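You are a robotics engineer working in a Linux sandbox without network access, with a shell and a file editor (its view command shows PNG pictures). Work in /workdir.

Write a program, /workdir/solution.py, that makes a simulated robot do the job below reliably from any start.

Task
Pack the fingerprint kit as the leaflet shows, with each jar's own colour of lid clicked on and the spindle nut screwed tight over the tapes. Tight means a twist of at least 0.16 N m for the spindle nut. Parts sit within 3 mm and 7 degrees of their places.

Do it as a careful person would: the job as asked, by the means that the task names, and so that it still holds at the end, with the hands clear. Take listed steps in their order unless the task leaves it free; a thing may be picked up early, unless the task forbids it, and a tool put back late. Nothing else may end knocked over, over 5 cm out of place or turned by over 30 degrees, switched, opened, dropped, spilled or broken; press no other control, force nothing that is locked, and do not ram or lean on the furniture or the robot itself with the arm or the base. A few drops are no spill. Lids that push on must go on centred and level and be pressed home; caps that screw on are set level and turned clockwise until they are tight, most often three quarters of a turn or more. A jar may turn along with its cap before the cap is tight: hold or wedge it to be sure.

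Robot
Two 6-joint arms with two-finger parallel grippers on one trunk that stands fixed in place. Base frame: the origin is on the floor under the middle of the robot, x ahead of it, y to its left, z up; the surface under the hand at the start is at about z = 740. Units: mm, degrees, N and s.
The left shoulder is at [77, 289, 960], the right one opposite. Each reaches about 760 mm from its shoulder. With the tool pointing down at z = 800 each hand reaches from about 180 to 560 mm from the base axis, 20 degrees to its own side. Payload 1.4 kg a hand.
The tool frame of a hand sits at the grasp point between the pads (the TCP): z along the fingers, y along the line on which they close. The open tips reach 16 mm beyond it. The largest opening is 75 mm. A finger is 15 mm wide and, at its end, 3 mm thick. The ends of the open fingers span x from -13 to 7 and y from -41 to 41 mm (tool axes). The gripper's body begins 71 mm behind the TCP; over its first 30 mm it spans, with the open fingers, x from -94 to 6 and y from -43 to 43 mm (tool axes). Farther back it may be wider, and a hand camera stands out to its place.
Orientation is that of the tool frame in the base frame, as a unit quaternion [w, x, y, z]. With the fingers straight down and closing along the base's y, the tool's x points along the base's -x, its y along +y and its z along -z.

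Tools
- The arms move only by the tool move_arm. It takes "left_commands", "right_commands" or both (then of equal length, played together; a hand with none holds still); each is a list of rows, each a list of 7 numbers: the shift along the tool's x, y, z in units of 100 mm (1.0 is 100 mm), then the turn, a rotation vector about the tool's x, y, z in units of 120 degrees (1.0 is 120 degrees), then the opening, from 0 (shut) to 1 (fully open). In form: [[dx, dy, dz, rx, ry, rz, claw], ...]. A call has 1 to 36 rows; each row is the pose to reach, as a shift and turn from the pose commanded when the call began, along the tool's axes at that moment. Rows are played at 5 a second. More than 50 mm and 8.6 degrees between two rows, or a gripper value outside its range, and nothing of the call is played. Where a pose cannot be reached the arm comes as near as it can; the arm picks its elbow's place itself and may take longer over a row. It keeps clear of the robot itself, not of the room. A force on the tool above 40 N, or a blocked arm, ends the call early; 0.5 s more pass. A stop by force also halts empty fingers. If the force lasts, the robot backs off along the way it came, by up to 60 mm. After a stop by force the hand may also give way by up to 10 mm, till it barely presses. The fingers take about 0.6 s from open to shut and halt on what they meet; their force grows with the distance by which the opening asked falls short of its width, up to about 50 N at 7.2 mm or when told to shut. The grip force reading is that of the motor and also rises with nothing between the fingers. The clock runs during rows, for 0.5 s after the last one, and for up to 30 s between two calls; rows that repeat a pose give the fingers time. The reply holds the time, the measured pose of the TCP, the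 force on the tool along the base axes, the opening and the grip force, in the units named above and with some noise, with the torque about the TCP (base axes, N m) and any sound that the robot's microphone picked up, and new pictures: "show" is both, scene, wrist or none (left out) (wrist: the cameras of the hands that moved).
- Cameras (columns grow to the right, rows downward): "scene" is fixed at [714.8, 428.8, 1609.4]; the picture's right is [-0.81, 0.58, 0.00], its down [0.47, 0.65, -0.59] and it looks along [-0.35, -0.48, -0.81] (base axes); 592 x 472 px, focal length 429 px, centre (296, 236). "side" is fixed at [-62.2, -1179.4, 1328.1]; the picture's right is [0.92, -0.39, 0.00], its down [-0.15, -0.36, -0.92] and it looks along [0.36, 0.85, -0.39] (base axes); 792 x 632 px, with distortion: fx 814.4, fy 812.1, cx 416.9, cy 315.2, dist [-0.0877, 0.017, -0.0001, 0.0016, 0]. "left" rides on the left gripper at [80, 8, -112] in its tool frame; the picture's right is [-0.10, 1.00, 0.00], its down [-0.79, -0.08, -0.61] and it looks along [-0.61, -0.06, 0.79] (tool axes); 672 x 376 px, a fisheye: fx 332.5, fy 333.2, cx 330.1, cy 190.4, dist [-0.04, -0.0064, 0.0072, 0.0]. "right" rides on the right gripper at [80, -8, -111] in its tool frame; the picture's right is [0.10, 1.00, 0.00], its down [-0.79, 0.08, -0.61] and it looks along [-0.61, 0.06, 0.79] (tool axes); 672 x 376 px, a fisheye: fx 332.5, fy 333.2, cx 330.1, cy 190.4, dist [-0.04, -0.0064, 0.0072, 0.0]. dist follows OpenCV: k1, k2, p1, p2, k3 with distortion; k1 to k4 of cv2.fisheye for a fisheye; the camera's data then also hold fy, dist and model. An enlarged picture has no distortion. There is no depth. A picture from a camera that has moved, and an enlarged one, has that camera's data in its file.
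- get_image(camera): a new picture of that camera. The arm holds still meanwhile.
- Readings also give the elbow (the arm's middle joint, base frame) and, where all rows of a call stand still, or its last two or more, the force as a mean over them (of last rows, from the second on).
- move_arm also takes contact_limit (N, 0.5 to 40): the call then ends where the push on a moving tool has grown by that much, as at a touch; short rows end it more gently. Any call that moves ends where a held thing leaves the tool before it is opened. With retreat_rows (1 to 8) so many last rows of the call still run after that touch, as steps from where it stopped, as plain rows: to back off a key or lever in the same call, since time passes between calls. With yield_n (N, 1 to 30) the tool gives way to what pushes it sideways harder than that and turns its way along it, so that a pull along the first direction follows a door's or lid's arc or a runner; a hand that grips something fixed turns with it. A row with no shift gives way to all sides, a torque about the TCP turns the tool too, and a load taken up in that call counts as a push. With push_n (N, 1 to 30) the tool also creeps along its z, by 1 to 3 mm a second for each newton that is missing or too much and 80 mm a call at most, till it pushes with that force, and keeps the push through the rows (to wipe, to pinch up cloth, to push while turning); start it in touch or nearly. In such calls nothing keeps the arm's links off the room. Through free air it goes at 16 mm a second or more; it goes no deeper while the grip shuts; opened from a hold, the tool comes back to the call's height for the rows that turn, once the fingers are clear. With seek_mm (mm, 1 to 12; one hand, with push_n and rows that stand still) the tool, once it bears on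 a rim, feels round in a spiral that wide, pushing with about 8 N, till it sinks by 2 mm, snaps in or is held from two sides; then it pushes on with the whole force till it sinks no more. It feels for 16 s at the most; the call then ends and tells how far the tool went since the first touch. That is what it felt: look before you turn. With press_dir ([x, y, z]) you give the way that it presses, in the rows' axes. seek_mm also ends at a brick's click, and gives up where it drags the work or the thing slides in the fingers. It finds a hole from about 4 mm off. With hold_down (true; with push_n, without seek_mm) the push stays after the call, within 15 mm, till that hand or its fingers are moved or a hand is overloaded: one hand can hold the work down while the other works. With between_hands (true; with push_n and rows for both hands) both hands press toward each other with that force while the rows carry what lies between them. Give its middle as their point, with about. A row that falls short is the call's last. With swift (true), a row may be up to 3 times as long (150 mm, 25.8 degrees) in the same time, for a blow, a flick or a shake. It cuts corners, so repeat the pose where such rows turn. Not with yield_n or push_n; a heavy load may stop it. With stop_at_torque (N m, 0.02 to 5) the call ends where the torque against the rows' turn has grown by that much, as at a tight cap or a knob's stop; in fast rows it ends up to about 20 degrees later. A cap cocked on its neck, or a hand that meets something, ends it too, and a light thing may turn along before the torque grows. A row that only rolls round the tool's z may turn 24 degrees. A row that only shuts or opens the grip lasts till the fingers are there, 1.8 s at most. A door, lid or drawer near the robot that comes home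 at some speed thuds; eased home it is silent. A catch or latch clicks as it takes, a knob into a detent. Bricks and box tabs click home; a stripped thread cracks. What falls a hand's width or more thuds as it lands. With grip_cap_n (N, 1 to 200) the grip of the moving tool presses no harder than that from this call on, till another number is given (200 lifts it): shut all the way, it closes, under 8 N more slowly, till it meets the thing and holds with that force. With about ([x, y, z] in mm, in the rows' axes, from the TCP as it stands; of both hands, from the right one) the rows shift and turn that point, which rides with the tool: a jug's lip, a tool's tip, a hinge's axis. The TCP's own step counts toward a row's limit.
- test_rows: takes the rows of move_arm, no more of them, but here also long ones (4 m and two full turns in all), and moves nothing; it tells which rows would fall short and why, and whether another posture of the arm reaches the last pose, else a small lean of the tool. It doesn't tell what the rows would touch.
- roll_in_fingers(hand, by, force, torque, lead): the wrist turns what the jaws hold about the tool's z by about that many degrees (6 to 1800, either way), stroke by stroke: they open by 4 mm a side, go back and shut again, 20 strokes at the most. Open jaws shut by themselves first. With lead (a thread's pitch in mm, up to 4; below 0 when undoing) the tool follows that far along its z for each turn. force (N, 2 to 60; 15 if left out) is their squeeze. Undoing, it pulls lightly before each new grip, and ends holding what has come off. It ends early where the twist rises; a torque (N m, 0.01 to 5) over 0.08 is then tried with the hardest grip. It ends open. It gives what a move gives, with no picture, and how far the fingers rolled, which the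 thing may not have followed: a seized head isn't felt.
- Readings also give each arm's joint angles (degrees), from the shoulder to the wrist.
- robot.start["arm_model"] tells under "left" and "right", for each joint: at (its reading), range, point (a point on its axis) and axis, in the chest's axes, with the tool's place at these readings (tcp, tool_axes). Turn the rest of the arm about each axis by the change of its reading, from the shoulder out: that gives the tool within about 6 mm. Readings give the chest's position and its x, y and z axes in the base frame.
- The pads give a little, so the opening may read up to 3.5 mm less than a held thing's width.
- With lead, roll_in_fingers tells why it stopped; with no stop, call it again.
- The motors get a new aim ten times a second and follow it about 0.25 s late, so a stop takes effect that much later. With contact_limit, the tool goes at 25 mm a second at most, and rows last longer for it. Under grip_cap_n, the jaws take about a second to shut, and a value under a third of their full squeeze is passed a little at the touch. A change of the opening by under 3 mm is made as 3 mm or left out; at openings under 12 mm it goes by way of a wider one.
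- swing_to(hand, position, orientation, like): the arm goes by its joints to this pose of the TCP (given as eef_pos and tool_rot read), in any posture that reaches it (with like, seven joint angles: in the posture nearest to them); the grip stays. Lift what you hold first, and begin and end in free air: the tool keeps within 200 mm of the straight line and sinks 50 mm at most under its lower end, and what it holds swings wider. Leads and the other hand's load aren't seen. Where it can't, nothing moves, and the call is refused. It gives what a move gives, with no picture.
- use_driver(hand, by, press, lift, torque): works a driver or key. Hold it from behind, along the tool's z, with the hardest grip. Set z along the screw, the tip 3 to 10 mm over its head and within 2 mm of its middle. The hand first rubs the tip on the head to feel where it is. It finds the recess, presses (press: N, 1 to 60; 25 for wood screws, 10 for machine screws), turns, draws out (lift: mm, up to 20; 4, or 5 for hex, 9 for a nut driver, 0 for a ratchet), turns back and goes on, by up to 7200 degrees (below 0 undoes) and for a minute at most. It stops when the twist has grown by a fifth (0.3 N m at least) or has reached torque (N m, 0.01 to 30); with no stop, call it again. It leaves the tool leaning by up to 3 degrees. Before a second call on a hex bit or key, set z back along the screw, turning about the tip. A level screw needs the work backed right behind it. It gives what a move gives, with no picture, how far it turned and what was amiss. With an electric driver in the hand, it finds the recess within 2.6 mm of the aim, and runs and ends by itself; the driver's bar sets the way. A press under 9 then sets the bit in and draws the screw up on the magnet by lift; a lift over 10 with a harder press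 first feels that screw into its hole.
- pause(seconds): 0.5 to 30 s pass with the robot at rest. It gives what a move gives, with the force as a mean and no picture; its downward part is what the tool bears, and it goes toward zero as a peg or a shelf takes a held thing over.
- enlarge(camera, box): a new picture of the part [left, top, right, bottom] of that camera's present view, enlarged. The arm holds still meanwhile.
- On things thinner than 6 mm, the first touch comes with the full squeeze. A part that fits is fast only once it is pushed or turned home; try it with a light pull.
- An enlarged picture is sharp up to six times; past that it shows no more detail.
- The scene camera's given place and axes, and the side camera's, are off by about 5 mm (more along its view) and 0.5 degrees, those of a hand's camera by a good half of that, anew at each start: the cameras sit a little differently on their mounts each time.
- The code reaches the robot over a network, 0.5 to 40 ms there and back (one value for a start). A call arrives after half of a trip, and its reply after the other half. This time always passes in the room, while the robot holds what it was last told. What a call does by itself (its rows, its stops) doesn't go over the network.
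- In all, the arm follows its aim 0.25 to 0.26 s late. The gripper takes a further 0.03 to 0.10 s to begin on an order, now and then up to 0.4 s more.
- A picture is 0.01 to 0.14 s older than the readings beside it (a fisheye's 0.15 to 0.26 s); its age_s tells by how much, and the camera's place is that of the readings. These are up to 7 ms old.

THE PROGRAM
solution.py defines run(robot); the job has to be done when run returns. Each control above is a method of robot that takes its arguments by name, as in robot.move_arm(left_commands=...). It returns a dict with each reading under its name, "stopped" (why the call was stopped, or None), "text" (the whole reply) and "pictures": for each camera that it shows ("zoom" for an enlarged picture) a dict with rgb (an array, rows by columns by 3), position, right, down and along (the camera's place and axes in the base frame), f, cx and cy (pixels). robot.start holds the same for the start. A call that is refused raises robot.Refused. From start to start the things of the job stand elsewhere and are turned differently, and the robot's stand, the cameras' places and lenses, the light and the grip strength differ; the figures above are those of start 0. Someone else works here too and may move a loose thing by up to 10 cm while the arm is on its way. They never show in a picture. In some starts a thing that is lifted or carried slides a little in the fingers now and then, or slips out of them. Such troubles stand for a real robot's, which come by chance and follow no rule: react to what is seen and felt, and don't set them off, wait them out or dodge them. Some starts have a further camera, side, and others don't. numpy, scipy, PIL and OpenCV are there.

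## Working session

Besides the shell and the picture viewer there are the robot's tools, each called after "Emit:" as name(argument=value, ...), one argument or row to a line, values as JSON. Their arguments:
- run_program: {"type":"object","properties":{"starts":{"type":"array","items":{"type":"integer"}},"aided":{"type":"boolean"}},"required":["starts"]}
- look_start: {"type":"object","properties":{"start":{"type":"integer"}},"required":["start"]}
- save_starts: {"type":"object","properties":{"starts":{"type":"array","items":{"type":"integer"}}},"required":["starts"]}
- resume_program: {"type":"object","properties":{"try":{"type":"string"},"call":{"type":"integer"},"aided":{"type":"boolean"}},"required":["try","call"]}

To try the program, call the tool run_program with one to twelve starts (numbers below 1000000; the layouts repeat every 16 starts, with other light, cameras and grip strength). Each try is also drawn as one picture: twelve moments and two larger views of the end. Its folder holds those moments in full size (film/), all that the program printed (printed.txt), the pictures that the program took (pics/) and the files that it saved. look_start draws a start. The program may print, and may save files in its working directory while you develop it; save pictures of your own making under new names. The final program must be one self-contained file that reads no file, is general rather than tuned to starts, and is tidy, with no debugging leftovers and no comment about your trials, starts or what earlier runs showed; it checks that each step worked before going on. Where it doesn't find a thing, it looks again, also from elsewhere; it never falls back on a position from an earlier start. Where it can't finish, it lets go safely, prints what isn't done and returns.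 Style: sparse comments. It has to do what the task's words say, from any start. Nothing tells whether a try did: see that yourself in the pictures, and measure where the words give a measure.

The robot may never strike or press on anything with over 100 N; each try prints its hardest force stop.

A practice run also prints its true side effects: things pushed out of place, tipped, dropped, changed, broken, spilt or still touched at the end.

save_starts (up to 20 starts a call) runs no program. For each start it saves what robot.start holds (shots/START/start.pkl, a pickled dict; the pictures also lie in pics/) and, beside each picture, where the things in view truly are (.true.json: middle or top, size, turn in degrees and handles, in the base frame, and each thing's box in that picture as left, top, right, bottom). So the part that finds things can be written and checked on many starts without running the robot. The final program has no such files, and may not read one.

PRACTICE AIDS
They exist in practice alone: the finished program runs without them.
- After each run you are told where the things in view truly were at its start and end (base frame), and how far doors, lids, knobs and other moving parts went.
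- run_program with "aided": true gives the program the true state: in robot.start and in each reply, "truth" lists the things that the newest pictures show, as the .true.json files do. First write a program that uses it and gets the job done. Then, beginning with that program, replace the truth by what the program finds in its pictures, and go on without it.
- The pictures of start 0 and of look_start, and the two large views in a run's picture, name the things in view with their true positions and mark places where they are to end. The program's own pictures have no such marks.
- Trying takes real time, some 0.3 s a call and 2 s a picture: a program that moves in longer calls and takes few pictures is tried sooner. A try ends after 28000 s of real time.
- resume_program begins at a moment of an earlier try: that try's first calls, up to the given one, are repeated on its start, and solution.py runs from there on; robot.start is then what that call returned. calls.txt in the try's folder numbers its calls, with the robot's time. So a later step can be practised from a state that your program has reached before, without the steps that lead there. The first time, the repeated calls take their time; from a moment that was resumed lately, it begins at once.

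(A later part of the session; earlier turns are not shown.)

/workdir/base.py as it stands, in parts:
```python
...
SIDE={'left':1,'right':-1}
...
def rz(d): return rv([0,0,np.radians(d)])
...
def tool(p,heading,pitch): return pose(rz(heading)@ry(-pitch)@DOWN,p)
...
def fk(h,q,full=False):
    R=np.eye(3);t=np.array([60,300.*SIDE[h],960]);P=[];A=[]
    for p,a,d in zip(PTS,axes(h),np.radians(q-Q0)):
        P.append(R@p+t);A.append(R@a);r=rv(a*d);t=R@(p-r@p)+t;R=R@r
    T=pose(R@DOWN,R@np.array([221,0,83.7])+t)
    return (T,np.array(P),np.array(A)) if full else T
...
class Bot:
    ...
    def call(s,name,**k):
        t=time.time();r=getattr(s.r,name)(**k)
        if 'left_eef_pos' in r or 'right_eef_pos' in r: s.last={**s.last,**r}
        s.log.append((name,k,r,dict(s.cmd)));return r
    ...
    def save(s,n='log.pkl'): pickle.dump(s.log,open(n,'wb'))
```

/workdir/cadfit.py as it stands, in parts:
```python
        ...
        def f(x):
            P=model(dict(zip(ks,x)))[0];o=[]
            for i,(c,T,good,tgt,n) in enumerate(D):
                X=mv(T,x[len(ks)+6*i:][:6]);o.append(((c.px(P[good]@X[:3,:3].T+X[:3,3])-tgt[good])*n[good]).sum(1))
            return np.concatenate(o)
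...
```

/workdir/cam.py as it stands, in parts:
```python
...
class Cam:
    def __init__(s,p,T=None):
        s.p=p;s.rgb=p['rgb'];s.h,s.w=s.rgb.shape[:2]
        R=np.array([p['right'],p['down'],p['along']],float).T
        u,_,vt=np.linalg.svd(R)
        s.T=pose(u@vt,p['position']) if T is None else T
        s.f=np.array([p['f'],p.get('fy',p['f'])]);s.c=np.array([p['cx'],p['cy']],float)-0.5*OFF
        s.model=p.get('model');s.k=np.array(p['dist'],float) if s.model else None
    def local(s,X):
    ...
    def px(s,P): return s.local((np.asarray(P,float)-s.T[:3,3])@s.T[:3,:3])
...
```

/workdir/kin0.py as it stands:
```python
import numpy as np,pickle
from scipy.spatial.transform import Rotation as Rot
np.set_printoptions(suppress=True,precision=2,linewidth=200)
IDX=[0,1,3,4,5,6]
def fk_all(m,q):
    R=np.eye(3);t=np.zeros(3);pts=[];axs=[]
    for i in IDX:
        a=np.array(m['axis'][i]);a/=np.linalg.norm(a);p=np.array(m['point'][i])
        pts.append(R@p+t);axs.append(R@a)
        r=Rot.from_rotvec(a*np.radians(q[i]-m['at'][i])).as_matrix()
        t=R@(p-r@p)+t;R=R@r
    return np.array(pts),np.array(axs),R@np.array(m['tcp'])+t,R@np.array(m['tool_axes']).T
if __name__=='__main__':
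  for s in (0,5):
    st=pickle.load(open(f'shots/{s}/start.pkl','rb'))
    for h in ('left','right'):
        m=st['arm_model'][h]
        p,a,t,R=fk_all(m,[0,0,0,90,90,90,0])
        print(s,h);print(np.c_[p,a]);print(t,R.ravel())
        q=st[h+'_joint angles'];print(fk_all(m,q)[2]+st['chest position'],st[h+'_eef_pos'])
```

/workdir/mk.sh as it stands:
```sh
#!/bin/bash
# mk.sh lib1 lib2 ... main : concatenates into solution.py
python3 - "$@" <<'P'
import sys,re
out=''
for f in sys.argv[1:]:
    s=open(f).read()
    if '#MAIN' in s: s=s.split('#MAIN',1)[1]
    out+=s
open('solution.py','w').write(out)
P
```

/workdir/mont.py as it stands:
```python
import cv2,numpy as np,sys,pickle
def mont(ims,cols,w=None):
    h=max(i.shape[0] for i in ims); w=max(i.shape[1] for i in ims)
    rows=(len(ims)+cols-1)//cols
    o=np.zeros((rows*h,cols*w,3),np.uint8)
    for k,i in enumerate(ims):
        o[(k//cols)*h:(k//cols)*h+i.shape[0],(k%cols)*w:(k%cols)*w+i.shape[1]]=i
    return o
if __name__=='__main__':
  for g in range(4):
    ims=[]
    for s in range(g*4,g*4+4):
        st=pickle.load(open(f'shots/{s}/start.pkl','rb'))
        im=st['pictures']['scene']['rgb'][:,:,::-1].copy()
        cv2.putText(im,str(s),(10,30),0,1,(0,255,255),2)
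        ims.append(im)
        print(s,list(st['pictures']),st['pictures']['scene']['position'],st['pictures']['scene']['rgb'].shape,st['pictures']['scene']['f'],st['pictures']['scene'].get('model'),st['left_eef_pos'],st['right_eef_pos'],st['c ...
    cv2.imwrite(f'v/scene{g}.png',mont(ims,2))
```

```bash
mkdir -p /workdir/old /workdir/src && cd /workdir && mv an*.py fing*.py fing.pkl kin0.py cadfit.py exp.py old/ && cp base.py cam.py old/ && cat > src/a_geom.py <<'E'
"""Packs the fingerprint kit. Units are mm, degrees, N and s; poses are 4x4 matrices."""
import cv2
import numpy as np
from numpy.linalg import norm
from scipy.spatial.transform import Rotation

TABLE, DECK = 740.0, 770.0
SIDES = {'left': 1, 'right': -1}
X, Y, Z = np.eye(3)


class Failure(Exception):
    pass


# ---------------------------------------------------------------- geometry

def unit(v):
    return v / np.maximum(norm(v, axis=-1, keepdims=True), 1e-9)


def rotation(vector):
    v = np.radians(vector)
    angle = norm(v, axis=-1)[..., None, None]
    k = np.cross(np.eye(3), v[..., None, :])
    return np.eye(3) + np.sinc(angle / np.pi) * k + 0.5 * np.sinc(angle / (2 * np.pi)) ** 2 * (k @ k)


def pose(position=(0, 0, 0), turn=np.eye(3)):
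    position = np.asarray(position, float)
    T = np.zeros(np.broadcast_shapes(position.shape[:-1], turn.shape[:-2]) + (4, 4))
    T[..., :3, :3], T[..., :3, 3], T[..., 3, 3] = turn, position, 1
    return T


def spin(axis, angle):
    return pose(turn=rotation(np.multiply.outer(angle, axis)))


def inverse(T):
    back = np.swapaxes(T[..., :3, :3], -1, -2)
    return pose(-(back @ T[..., :3, 3:])[..., 0], back)


def from_twist(d):
    return pose(d[..., :3], rotation(d[..., 3:]))


def to_twist(T):
    turn = Rotation.from_matrix(T[..., :3, :3].reshape(-1, 3, 3)).as_rotvec(degrees=True)
    return np.concatenate([T[..., :3, 3], turn.reshape(T.shape[:-2] + (3,))], -1)


def apply(T, points):
    return points @ np.swapaxes(T[..., :3, :3], -1, -2) + T[..., None, :3, 3]


def raised(T, height):
    return pose(np.multiply.outer(height, Z)) @ T


def yaw_of(T):
    return np.degrees(np.arctan2(T[..., 1, 0], T[..., 0, 0]))


def lean_of(T):
    return np.degrees(np.arccos(np.clip(T[..., 2, 2], -1, 1)))


def wrap(angle, period=360):
    return (angle + period / 2) % period - period / 2


def circle(count):
    angle = (np.arange(count) + 0.5) * 2 * np.pi / count
    return np.stack([np.cos(angle), np.sin(angle), 0 * angle], -1)


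def between(a, b, count):
    return np.add(a, np.multiply.outer((np.arange(count) + 0.5) / count, np.subtract(b, a)))


def grid(*axes):
    return np.stack(np.meshgrid(*axes, indexing='ij'), -1).reshape(-1, len(axes)).astype(float)


# ---------------------------------------------------------------- kinematics

DOWN = pose(turn=np.diag([-1.0, 1.0, -1.0]))
JOINT_POINTS = np.array([(0, 0, 0), (20, 0, 0), (20, 0, 264), (265, 0, 324), (265, 0, 250), (265, 0, 250)], float)
JOINT_ZERO = np.array([0, 0, 90, 90, 90, 0], float)
JOINT_LOW = np.array([-110, -60, 22, -86, 15, -116], float)
JOINT_HIGH = np.array([110, 110, 165, 86, 165, 116], float)


def tool_pose(position, heading, pitch):
    """Fingers down, leaning towards the heading by the pitch, and closing along a level line."""
    return pose(position) @ spin(Z, heading) @ spin(-Y, pitch) @ DOWN


def shoulder(side):
    return np.array([60.0, 300.0 * side, 960.0])


def joint_axes(side):
    return np.array([-side * Z, Y, Y, Y, side * X, side * Z])


def links(side, q):
    """The frames of the six links, each at its joint, and that of the tool."""
    turns = rotation((q - JOINT_ZERO)[..., None] * joint_axes(side))
    frames, T = [], pose(shoulder(side))
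    for i, offset in enumerate(np.diff(JOINT_POINTS, axis=0, prepend=0)):
        T = T @ pose(offset, turns[..., i, :, :])
        frames.append(T)
    return frames + [T @ pose([-44, 0, -166.3]) @ DOWN]


def forward(side, q):
    return links(side, q)[-1]


def jacobian(side, q):
    """Columns: the tool's shift and turn, in base axes, for one radian of each joint."""
    *frames, tool = links(side, q)
    axes = np.array([T[:3, :3] @ axis for T, axis in zip(frames, joint_axes(side))])
    return np.vstack([np.cross(axes, tool[:3, 3] - np.array(frames)[:, :3, 3]).T, axes.T])


def backward(side, T):
    """Joint angles for tool poses; NaN where the arm is too short."""
    wrist = T[..., :3, 3] - 166.3 * T[..., :3, 2] - 44 * T[..., :3, 0] - shoulder(side)
    swing = np.arctan2(wrist[..., 1], wrist[..., 0])
    R = spin(-Z, np.degrees(swing)) @ T @ DOWN
    tip = np.arctan2(R[..., 0, 2], R[..., 2, 2])
    out = np.hypot(wrist[..., 0], wrist[..., 1]) - 20 + 74 * np.sin(tip)
    up = wrist[..., 2] + 74 * np.cos(tip)
    upper, lower = 264, np.hypot(245, 60)
    cosine = (out ** 2 + up ** 2 - upper ** 2 - lower ** 2) / (2 * upper * lower)
    bend = np.arccos(np.where(abs(cosine) <= 1, cosine, np.nan))
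    q2 = np.arctan2(out, up) - np.arctan2(lower * np.sin(bend), upper + lower * np.cos(bend))
    q3 = bend + np.arctan2(60, 245)
    q5 = np.pi / 2 - side * np.arcsin(np.clip(R[..., 1, 2], -1, 1))
    q6 = side * np.arctan2(R[..., 1, 0], R[..., 1, 1])
    return np.degrees(np.stack([-side * swing, q2, q3, tip - q2 - q3 + np.pi, q5, q6], -1))


def slack(q):
    """Degrees to the nearest joint limit; negative where the pose is out of reach."""
    return np.nan_to_num(np.minimum(q - JOINT_LOW, JOINT_HIGH - q).min(-1), nan=-99)


# ---------------------------------------------------------------- pictures

class Picture:
    def __init__(self, data):
        self.rgb = data['rgb']
        self.size = np.array(self.rgb.shape[1::-1])
        u, _, vt = np.linalg.svd(np.array([data['right'], data['down'], data['along']], float).T)
        self.nominal = pose(data['position'], u @ vt)
        self.focal = np.array([data['f'], data.get('fy', data['f'])], float)
        self.centre = np.array([data['cx'], data['cy']]) - 0.5
        self.fisheye = data.get('model') == 'fisheye'
        self.dist = np.resize(np.r_[data.get('dist', []), np.zeros(5)], 5)
        self.linear = cv2.GaussianBlur((self.rgb.astype(np.float32) / 100) ** 1.8, (0, 0), 0.7)

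    def project(self, points):
        xy, depth, k = points[..., :2], points[..., 2:], self.dist
        if self.fisheye:
            angle = np.arctan2(norm(xy, axis=-1, keepdims=True), depth)
            m = unit(xy) * angle * np.polyval([k[3], k[2], k[1], k[0], 1], angle ** 2)
        else:
            m = np.clip(xy / np.maximum(depth, 1e-3), -3, 3)
            r2 = np.minimum((m ** 2).sum(-1, keepdims=True), 1.5)
            skew = 2 * m * (m @ k[[3, 2]])[..., None] + r2 * k[[3, 2]]
            m = m * np.polyval([k[4], k[1], k[0], 1], r2) + skew
        return m * self.focal + self.centre

    def holds(self, pixels, margin=3):
        return ((pixels > margin) & (pixels < self.size - 1 - margin)).all(-1)


def sample(image, pixels):
    flat = pixels.reshape(-1, 2).astype(np.float32)
    rows = np.resize(flat, (len(flat) // 1024 + 1, 1024, 2))
    values = cv2.remap(image, rows, None, cv2.INTER_LINEAR, borderMode=cv2.BORDER_REPLICATE)
    return values.reshape((-1,) + image.shape[2:])[:len(flat)].reshape(pixels.shape[:-1] + image.shape[2:])
E
cat > t.py <<'E'
import sys;sys.path.insert(0,'src')
from a_geom import *
import base,cam,pickle
q=np.array([10,20,100,50,80,30.])
for h,s in SIDES.items():
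    print(abs(forward(s,q)-base.fk(h,q)).max(),backward(s,forward(s,q)))
st=pickle.load(open('shots/0/start.pkl','rb'))
P=np.random.randn(5,3)*100+[0,0,400]
for k,p in st['pictures'].items(): print(abs(Picture(p).project(P)-cam.Cam(p).local(P)).max())
print(forward(1,np.array([-30,-35,115,70,90,0.])))
E
python3 t.py
cat > exp.py <<'E'
from cam import *
#MAIN
def quat(T): x,y,z,w=Rot.from_matrix(T[:3,:3]).as_quat();return [float(v) for v in (w,x,y,z)]
def run(robot):
    b=Bot(robot);truth=robot.start['truth']
    def swing(h,T):
        b.call('swing_to',hand=h,position=[float(v) for v in T[:3,3]],orientation=quat(T));b.cmd[h]=T
    for h in SIDE: swing(h,fk(h,np.array([-30,-35,115,70,90,0.])))
    b.call('pause',seconds=1)
    for n in ('scene','side'):
        r=b.call('get_image',camera=n);c=Cam(r['pictures'][n])
        pts=[(t['centre'],max(t['size'])*1.25) for t in truth if t['name']!='kit caddy']
        t=truth[0];W=pose(rz(t['yaw']),[*t['centre'][:2],770])
        pts+=[((W@[125,42,30,1])[:3],110),((W@[-60,-40,0,1])[:3],110),((W@[104,-40,0,1])[:3],120),((W@[25,42,0,1])[:3],110),((W@[0,0,0,1])[:3],380),([720,0,850],600)]
        for p,s in pts:
            u,v=c.px(p);d=max(s*c.f[0]/np.linalg.norm(c.T[:3,3]-p),c.w/6)/2
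            if d<u<c.w-d and d<v<c.h-d: b.call('enlarge',camera=n,box=[int(u-d),int(v-d),int(u-d)+int(2*d),int(v-d)+int(2*d)])
    b.save()
E
./mk.sh base.py cam.py exp.py
```

```text
1.1368683772161603e-13 [ 10.  20. 100.  50.  80.  30.]
1.1368683772161603e-13 [ 10.  20. 100.  50.  80.  30.]
0.0
0.0
0.0
1.1368683772161603e-13
[[  -0.75   -0.5     0.43  217.17]
 [  -0.43    0.87    0.25  390.74]
 [  -0.5     0.     -0.87 1047.78]
 [   0.      0.      0.      1.  ]]
```

Emit:
run_program(
  starts=[0,6],
  aided=true,
)

```text
start 0: the program ran to its end; ended at 5 s after 46 calls; force stops 0; side effects: none; picture: runs/009_start0/film.png
truly, at the start (base frame, mm): kit caddy middle [383.0, -36.0, 788.0], turned 5.0 degrees; powder jar middle [244.0, 143.0, 763.0], turned -52.0 degrees; powder jar middle [378.0, 354.0, 763.0], turned -165.0 degrees; powder jar middle [554.0, 276.0, 763.0], turned 99.0 degrees; powder brush middle [454.0, 245.0, 813.0], turned -94.0 degrees; powder brush middle [447.0, 141.0, 813.0], turned -94.0 degrees; magnetic wand middle [451.0, 193.0, 797.0], turned -94.0 degrees; card pack middle [407.0, -379.0, 781.0], turned -120.0 degrees; card pack middle [383.0, -421.0, 781.0], turned -120.0 degrees; ink box middle [431.0, -337.0, 781.0], turned -120.0 degrees; ultraviolet torch middle [553.0, -347.0, 783.0], turned 137.0 degrees; brass loupe middle [547.0, -223.0, 762.0], turned -136.0 degrees; lifting tape roll middle [271.0, -316.0, 752.0], turned 0.0 degrees; lifting tape roll middle [232.0, -424.0, 752.0], turned -110.0 degrees; jar lid middle [370.0, 265.0, 747.0], turned 87.0 degrees; jar lid middle [360.0, 162.0, 747.0], turned -32.0 degrees
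truly, at the end (base frame, mm): kit caddy middle [383.0, -36.0, 788.0], turned 5.0 degrees; powder jar middle [244.0, 143.0, 763.0], turned -52.0 degrees; powder jar middle [378.0, 354.0, 763.0], turned -165.0 degrees; powder jar middle [554.0, 276.0, 763.0], turned 99.0 degrees; powder brush middle [454.0, 245.0, 813.0], turned -94.0 degrees; powder brush middle [447.0, 141.0, 813.0], turned -94.0 degrees; magnetic wand middle [451.0, 193.0, 797.0], turned -94.0 degrees; card pack middle [407.0, -379.0, 781.0], turned -120.0 degrees; card pack middle [383.0, -421.0, 781.0], turned -120.0 degrees; ink box middle [431.0, -337.0, 781.0], turned -120.0 degrees; ultraviolet torch middle [553.0, -347.0, 783.0], turned 137.0 degrees; brass loupe middle [547.0, -223.0, 762.0], turned -136.0 degrees; lifting tape roll middle [271.0, -316.0, 752.0], turned 0.0 degrees; lifting tape roll middle [232.0, -424.0, 752.0], turned -110.0 degrees; jar lid middle [370.0, 265.0, 747.0], turned 87.0 degrees; jar lid middle [360.0, 162.0, 747.0], turned -32.0 degrees

start 6: the program ran to its end; ended at 6 s after 45 calls; force stops 0; side effects: none; picture: runs/009_start6/film.png
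truly, at the start (base frame, mm): kit caddy middle [379.0, -19.0, 788.0], turned -86.0 degrees; powder jar middle [192.0, 162.0, 763.0], turned 1.0 degrees; powder jar middle [284.0, 269.0, 763.0], turned 175.0 degrees; powder jar middle [394.0, 439.0, 763.0], turned 25.0 degrees; powder brush middle [376.0, 334.0, 813.0], turned -94.0 degrees; powder brush middle [369.0, 230.0, 813.0], turned -94.0 degrees; magnetic wand middle [372.0, 282.0, 797.0], turned -94.0 degrees; card pack middle [467.0, -299.0, 781.0], turned -120.0 degrees; card pack middle [443.0, -341.0, 781.0], turned -120.0 degrees; ink box middle [492.0, -258.0, 781.0], turned -120.0 degrees; ultraviolet torch middle [306.0, -456.0, 783.0], turned 93.0 degrees; brass loupe middle [524.0, -111.0, 762.0], turned 70.0 degrees; lifting tape roll middle [229.0, -155.0, 752.0], turned -93.0 degrees; lifting tape roll middle [203.0, -259.0, 752.0], turned 31.0 degrees; jar lid middle [204.0, 299.0, 747.0], turned 15.0 degrees; jar lid middle [534.0, 183.0, 747.0], turned -10.0 degrees
truly, at the end (base frame, mm): kit caddy middle [379.0, -19.0, 788.0], turned -86.0 degrees; powder jar middle [192.0, 162.0, 763.0], turned 1.0 degrees; powder jar middle [284.0, 269.0, 763.0], turned 175.0 degrees; powder jar middle [394.0, 439.0, 763.0], turned 25.0 degrees; powder brush middle [376.0, 334.0, 813.0], turned -94.0 degrees; powder brush middle [369.0, 230.0, 813.0], turned -94.0 degrees; magnetic wand middle [372.0, 282.0, 797.0], turned -94.0 degrees; card pack middle [467.0, -299.0, 781.0], turned -120.0 degrees; card pack middle [443.0, -341.0, 781.0], turned -120.0 degrees; ink box middle [492.0, -258.0, 781.0], turned -120.0 degrees; ultraviolet torch middle [306.0, -456.0, 783.0], turned 93.0 degrees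; brass loupe middle [524.0, -111.0, 762.0], turned 70.0 degrees; lifting tape roll middle [229.0, -155.0, 752.0], turned -93.0 degrees; lifting tape roll middle [203.0, -259.0, 752.0], turned 31.0 degrees; jar lid middle [204.0, 299.0, 747.0], turned 15.0 degrees; jar lid middle [534.0, 183.0, 747.0], turned -10.0 degrees
```

```bash
cd /workdir
python3 -c "
import cv2,glob
from mont import mont
for s in (0,6):
  fs=sorted(glob.glob('runs/009_start%d/pics/*.png'%s))[4:]
  ims=[]
  for f in fs:
    i=cv2.resize(cv2.imread(f),(250,250),interpolation=cv2.INTER_AREA);cv2.putText(i,f.split('/')[-1][:3],(3,18),0,.6,(0,255,255),2);ims.append(i)
  cv2.imwrite('v/%s.png'%('a' if s==0 else 'b'),mont(ims,8))
"
```

```text
(no output)
```

View /workdir/v/a.png

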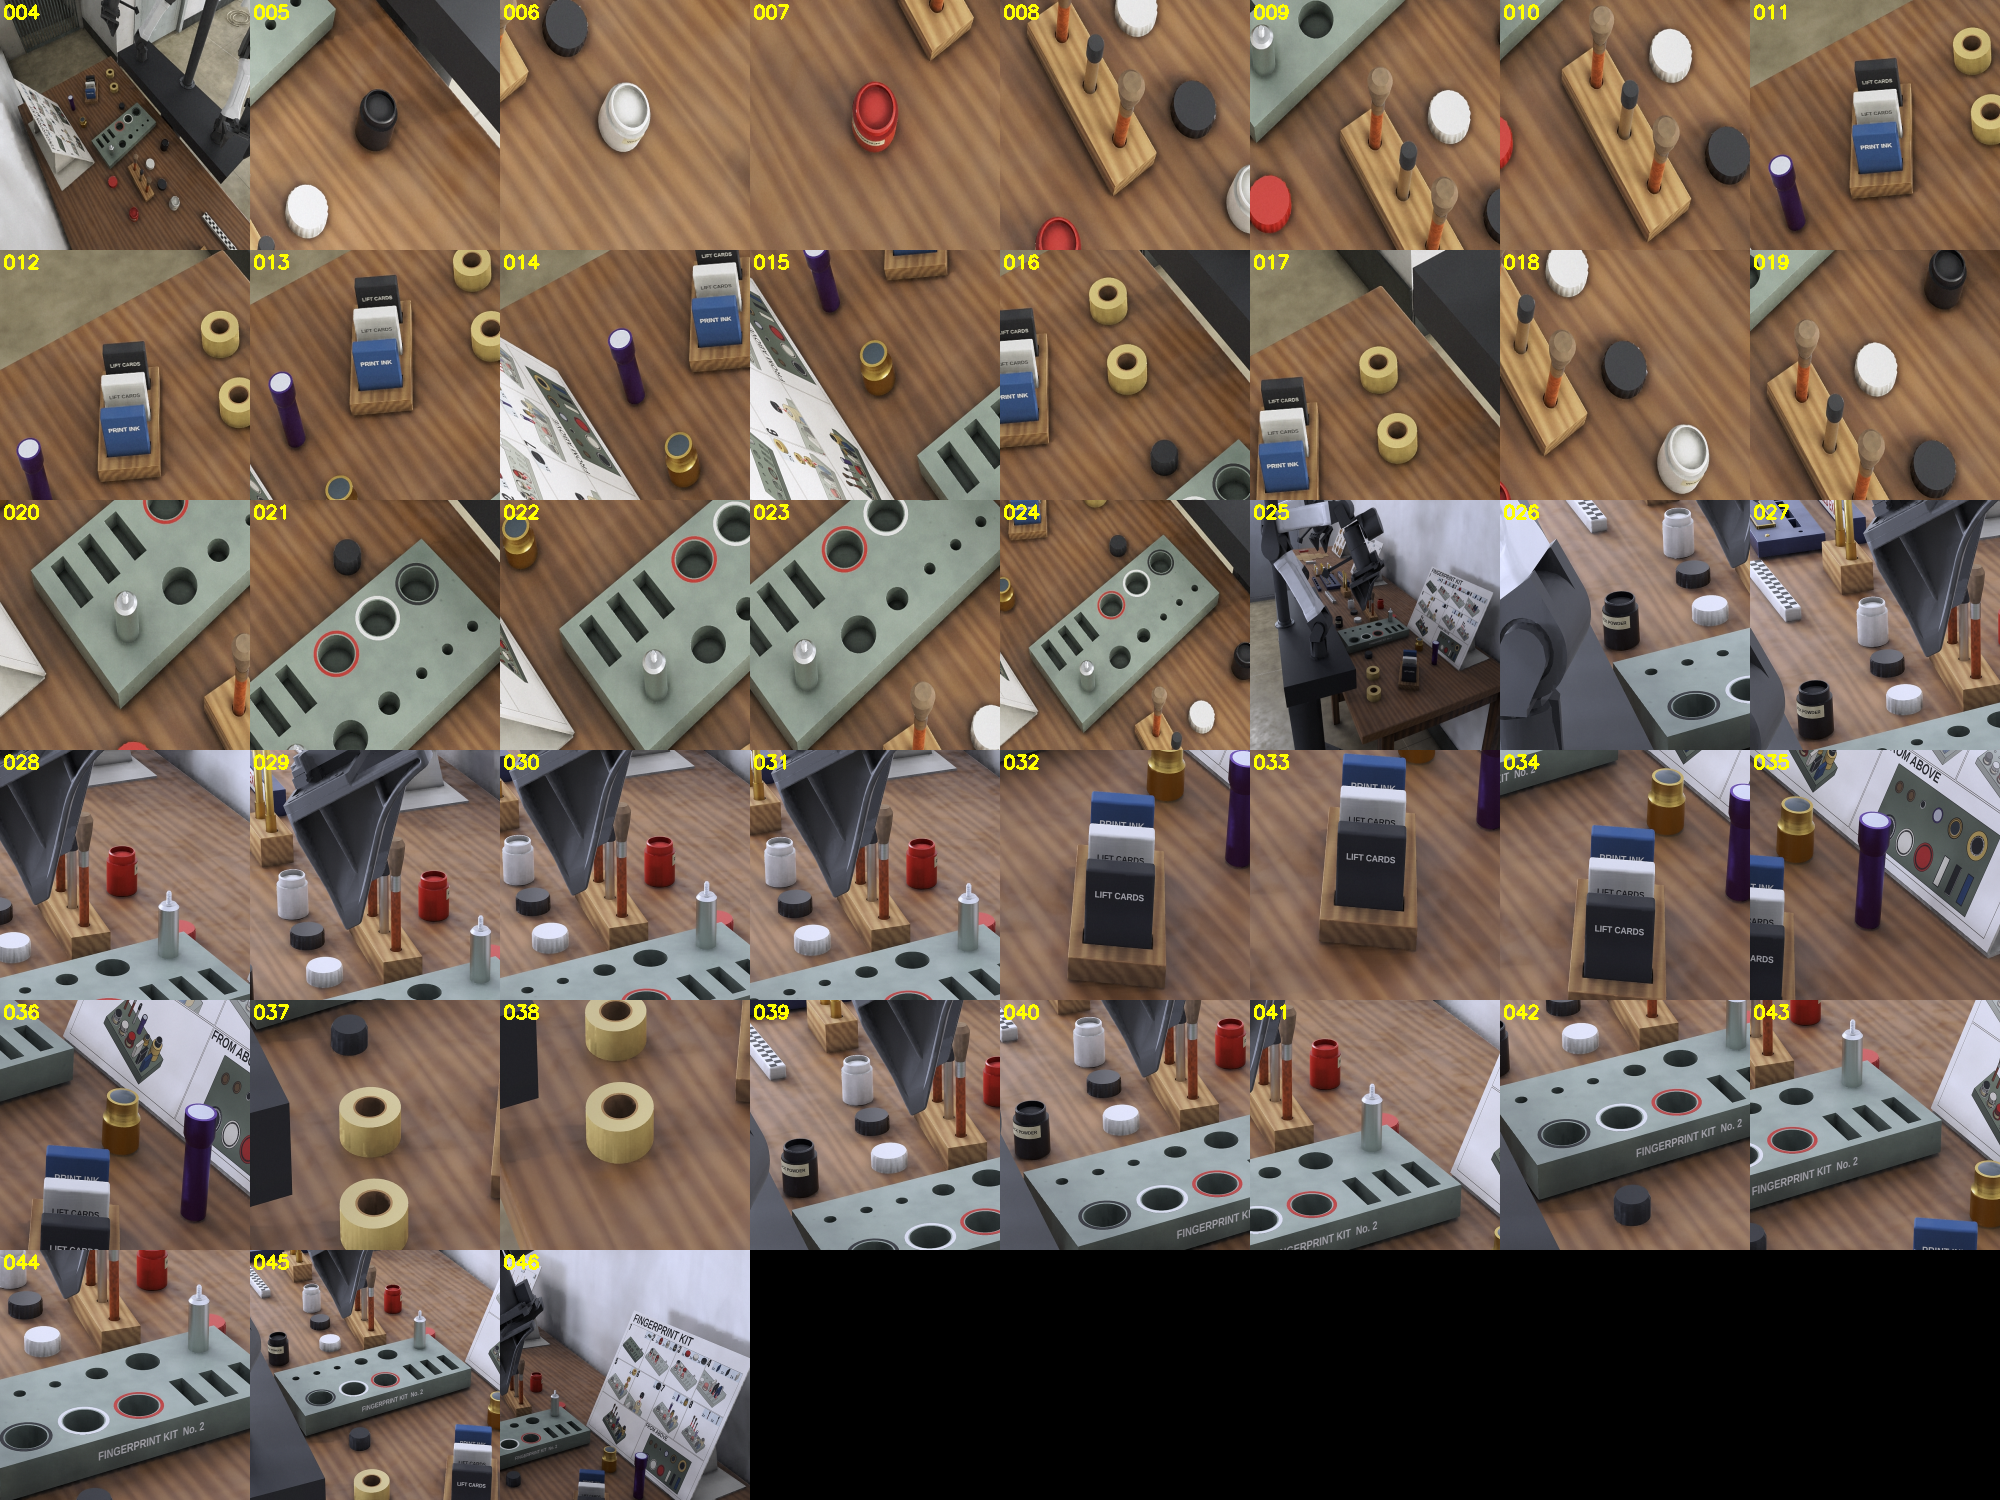

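View /workdir/v/b.png

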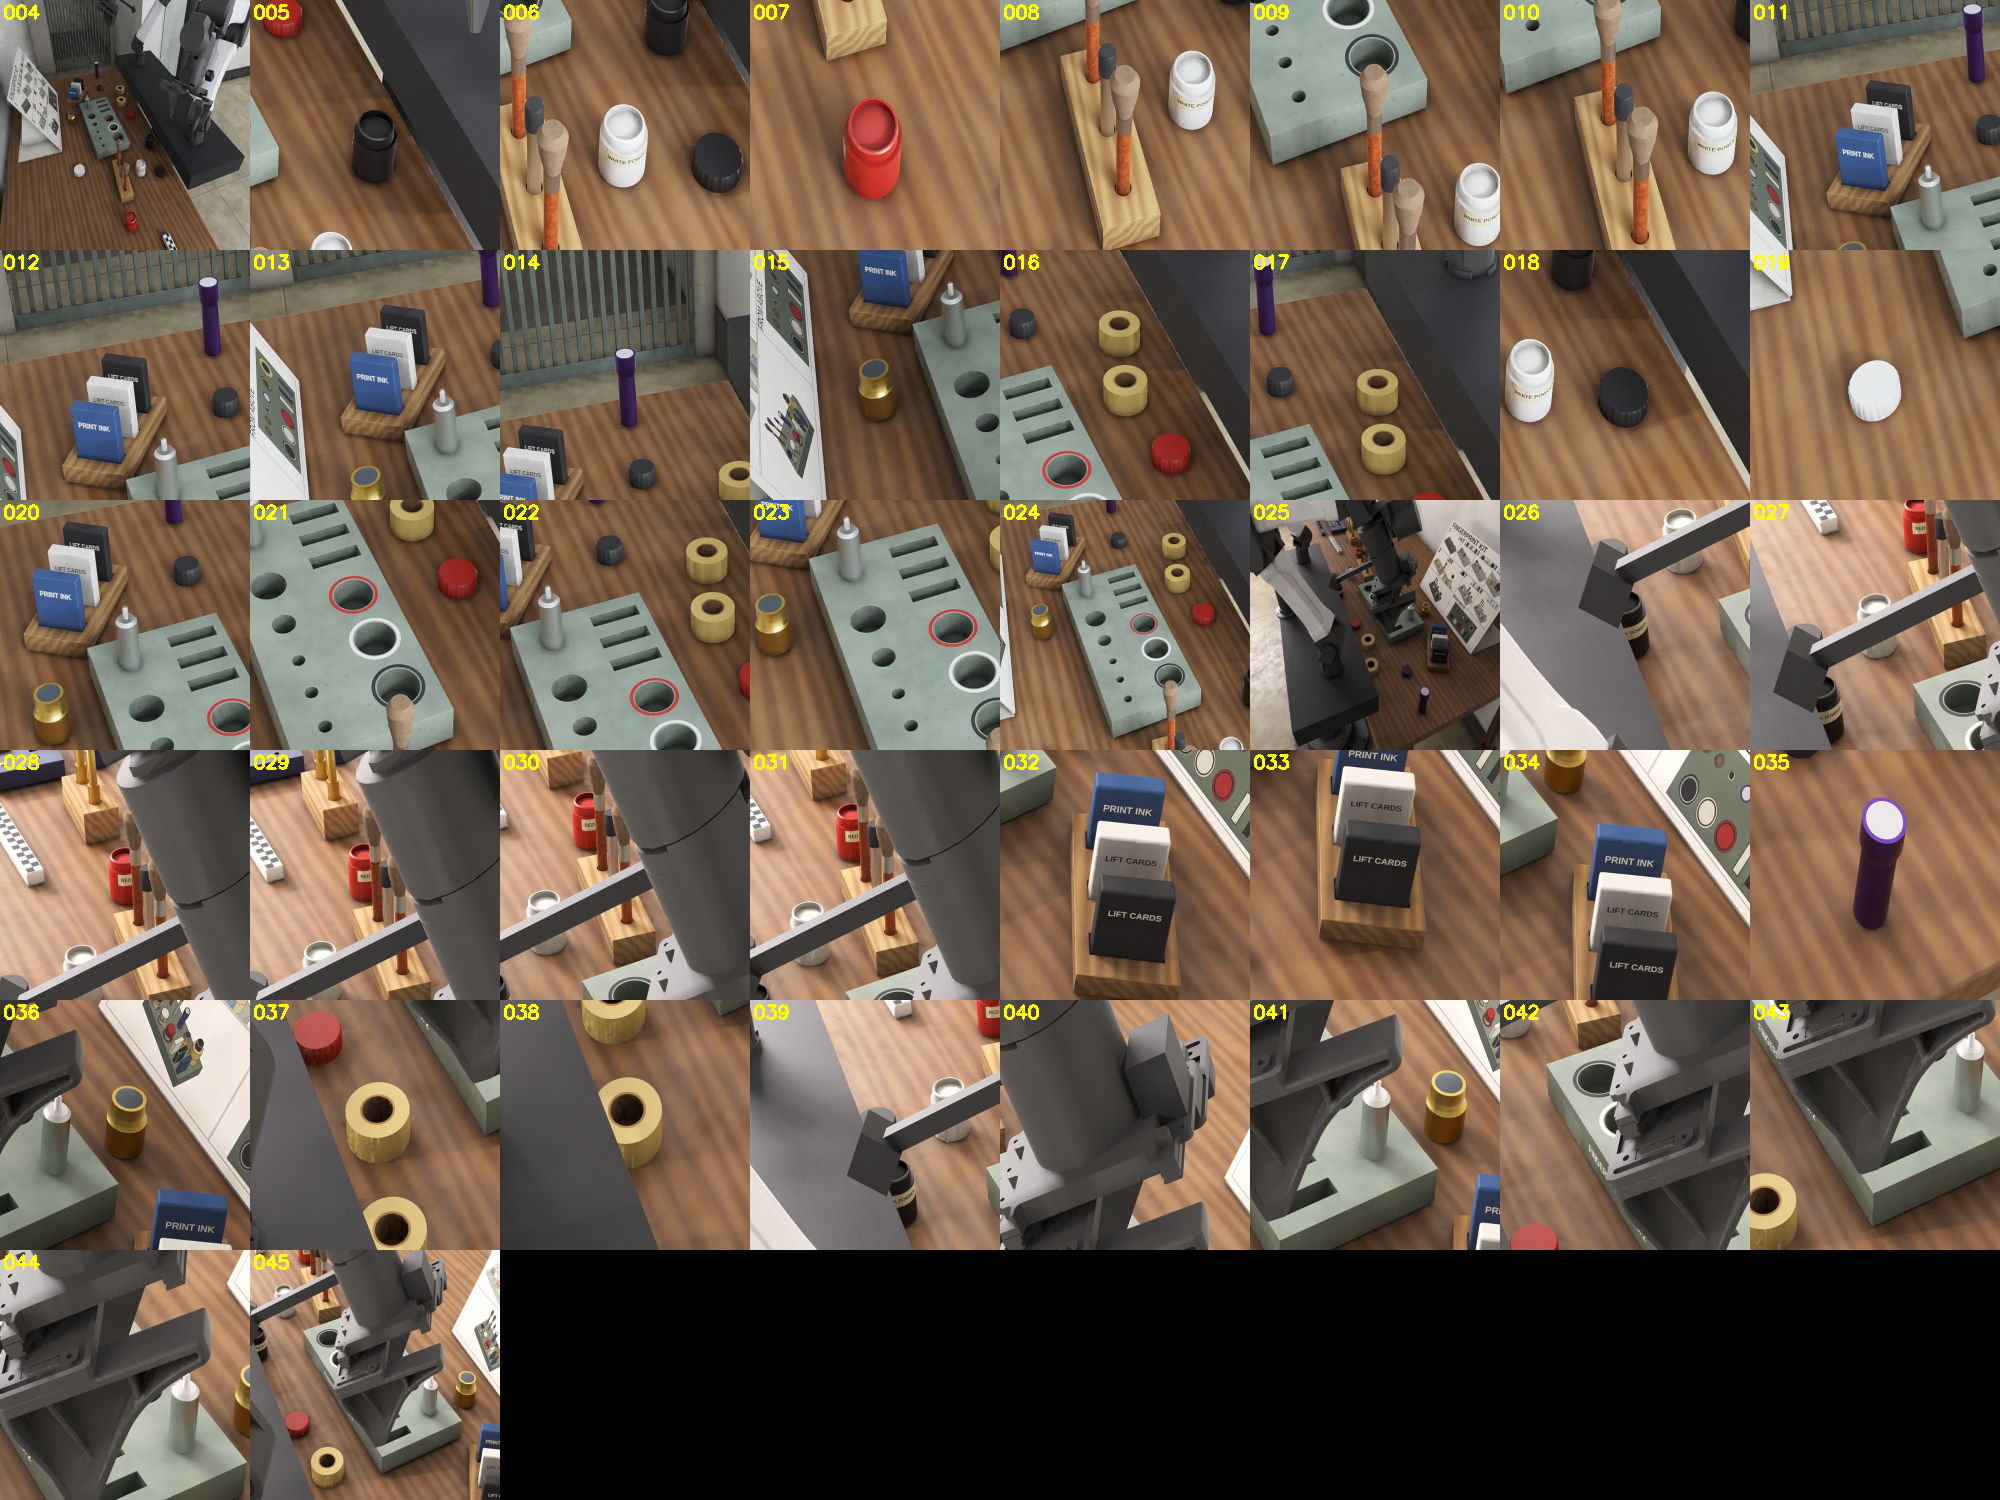

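```bash
cd /workdir && cat > t.py <<'E'
import sys;sys.path.insert(0,'src')
from a_geom import *
from mont import mont
import pickle
def zooms(s):
    L=pickle.load(open(f'runs/009_start{s}/log.pkl','rb'));out={};i=4
    for n,k,r,c in L[1:]:
        for nm,p in r.get('pictures',{}).items(): out[i]=p;i+=1
    return L[0][2]['truth'],out
if __name__=='__main__':
  truth,Zs=zooms(0);ims=[]
  W=pose([383,-36,770])@spin(Z,5)
  for idx,p,h in [(27,[378,354,740],60),(41,[554,276,740],60),(27,[360,162,740],40),(29,[447,141,746],150),(36,[553,-347,740],110),(36,[547,-223,740],60),(37,[271,-316,740],50),(43,(W@[125,42,0,1])[:3],80),(42,[300,-170,740],70)]:
    pic=Picture(Zs[idx]);e=pic.nominal[:3,3]-p;u=unit(np.cross(Z,e));s=700/(h+30)
    G=grid(np.arange(700),np.arange(420));P=np.array(p)+np.outer((G[:,1]-210)/s,u)+np.outer((700-G[:,0])/s-20,Z)
    im=sample(pic.rgb,pic.project(apply(inverse(pic.nominal),P))).reshape(700,420,3)[:,:,::-1].copy()
    for z in range(-20,h+10,10): y=int(700-(z+20)*s);cv2.line(im,(0,y),(25,y),(0,255,255));cv2.putText(im,str(z),(26,y+4),0,.45,(0,255,255))
    for x in range(-50,51,10): xx=int(210+x*s);cv2.line(im,(xx,0),(xx,15),(0,255,255))
    ims.append(im);print(np.degrees(np.arcsin(unit(e)[2])))
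  cv2.imwrite('v/a.png',mont(ims,5))
E
python3 t.py
```

```text
20.235776273710837
20.410437295634516
22.694549080646894
22.358596287666614
29.604222453919515
27.412744553055898
32.434558315512014
22.86726544402106
28.73982059824537
```

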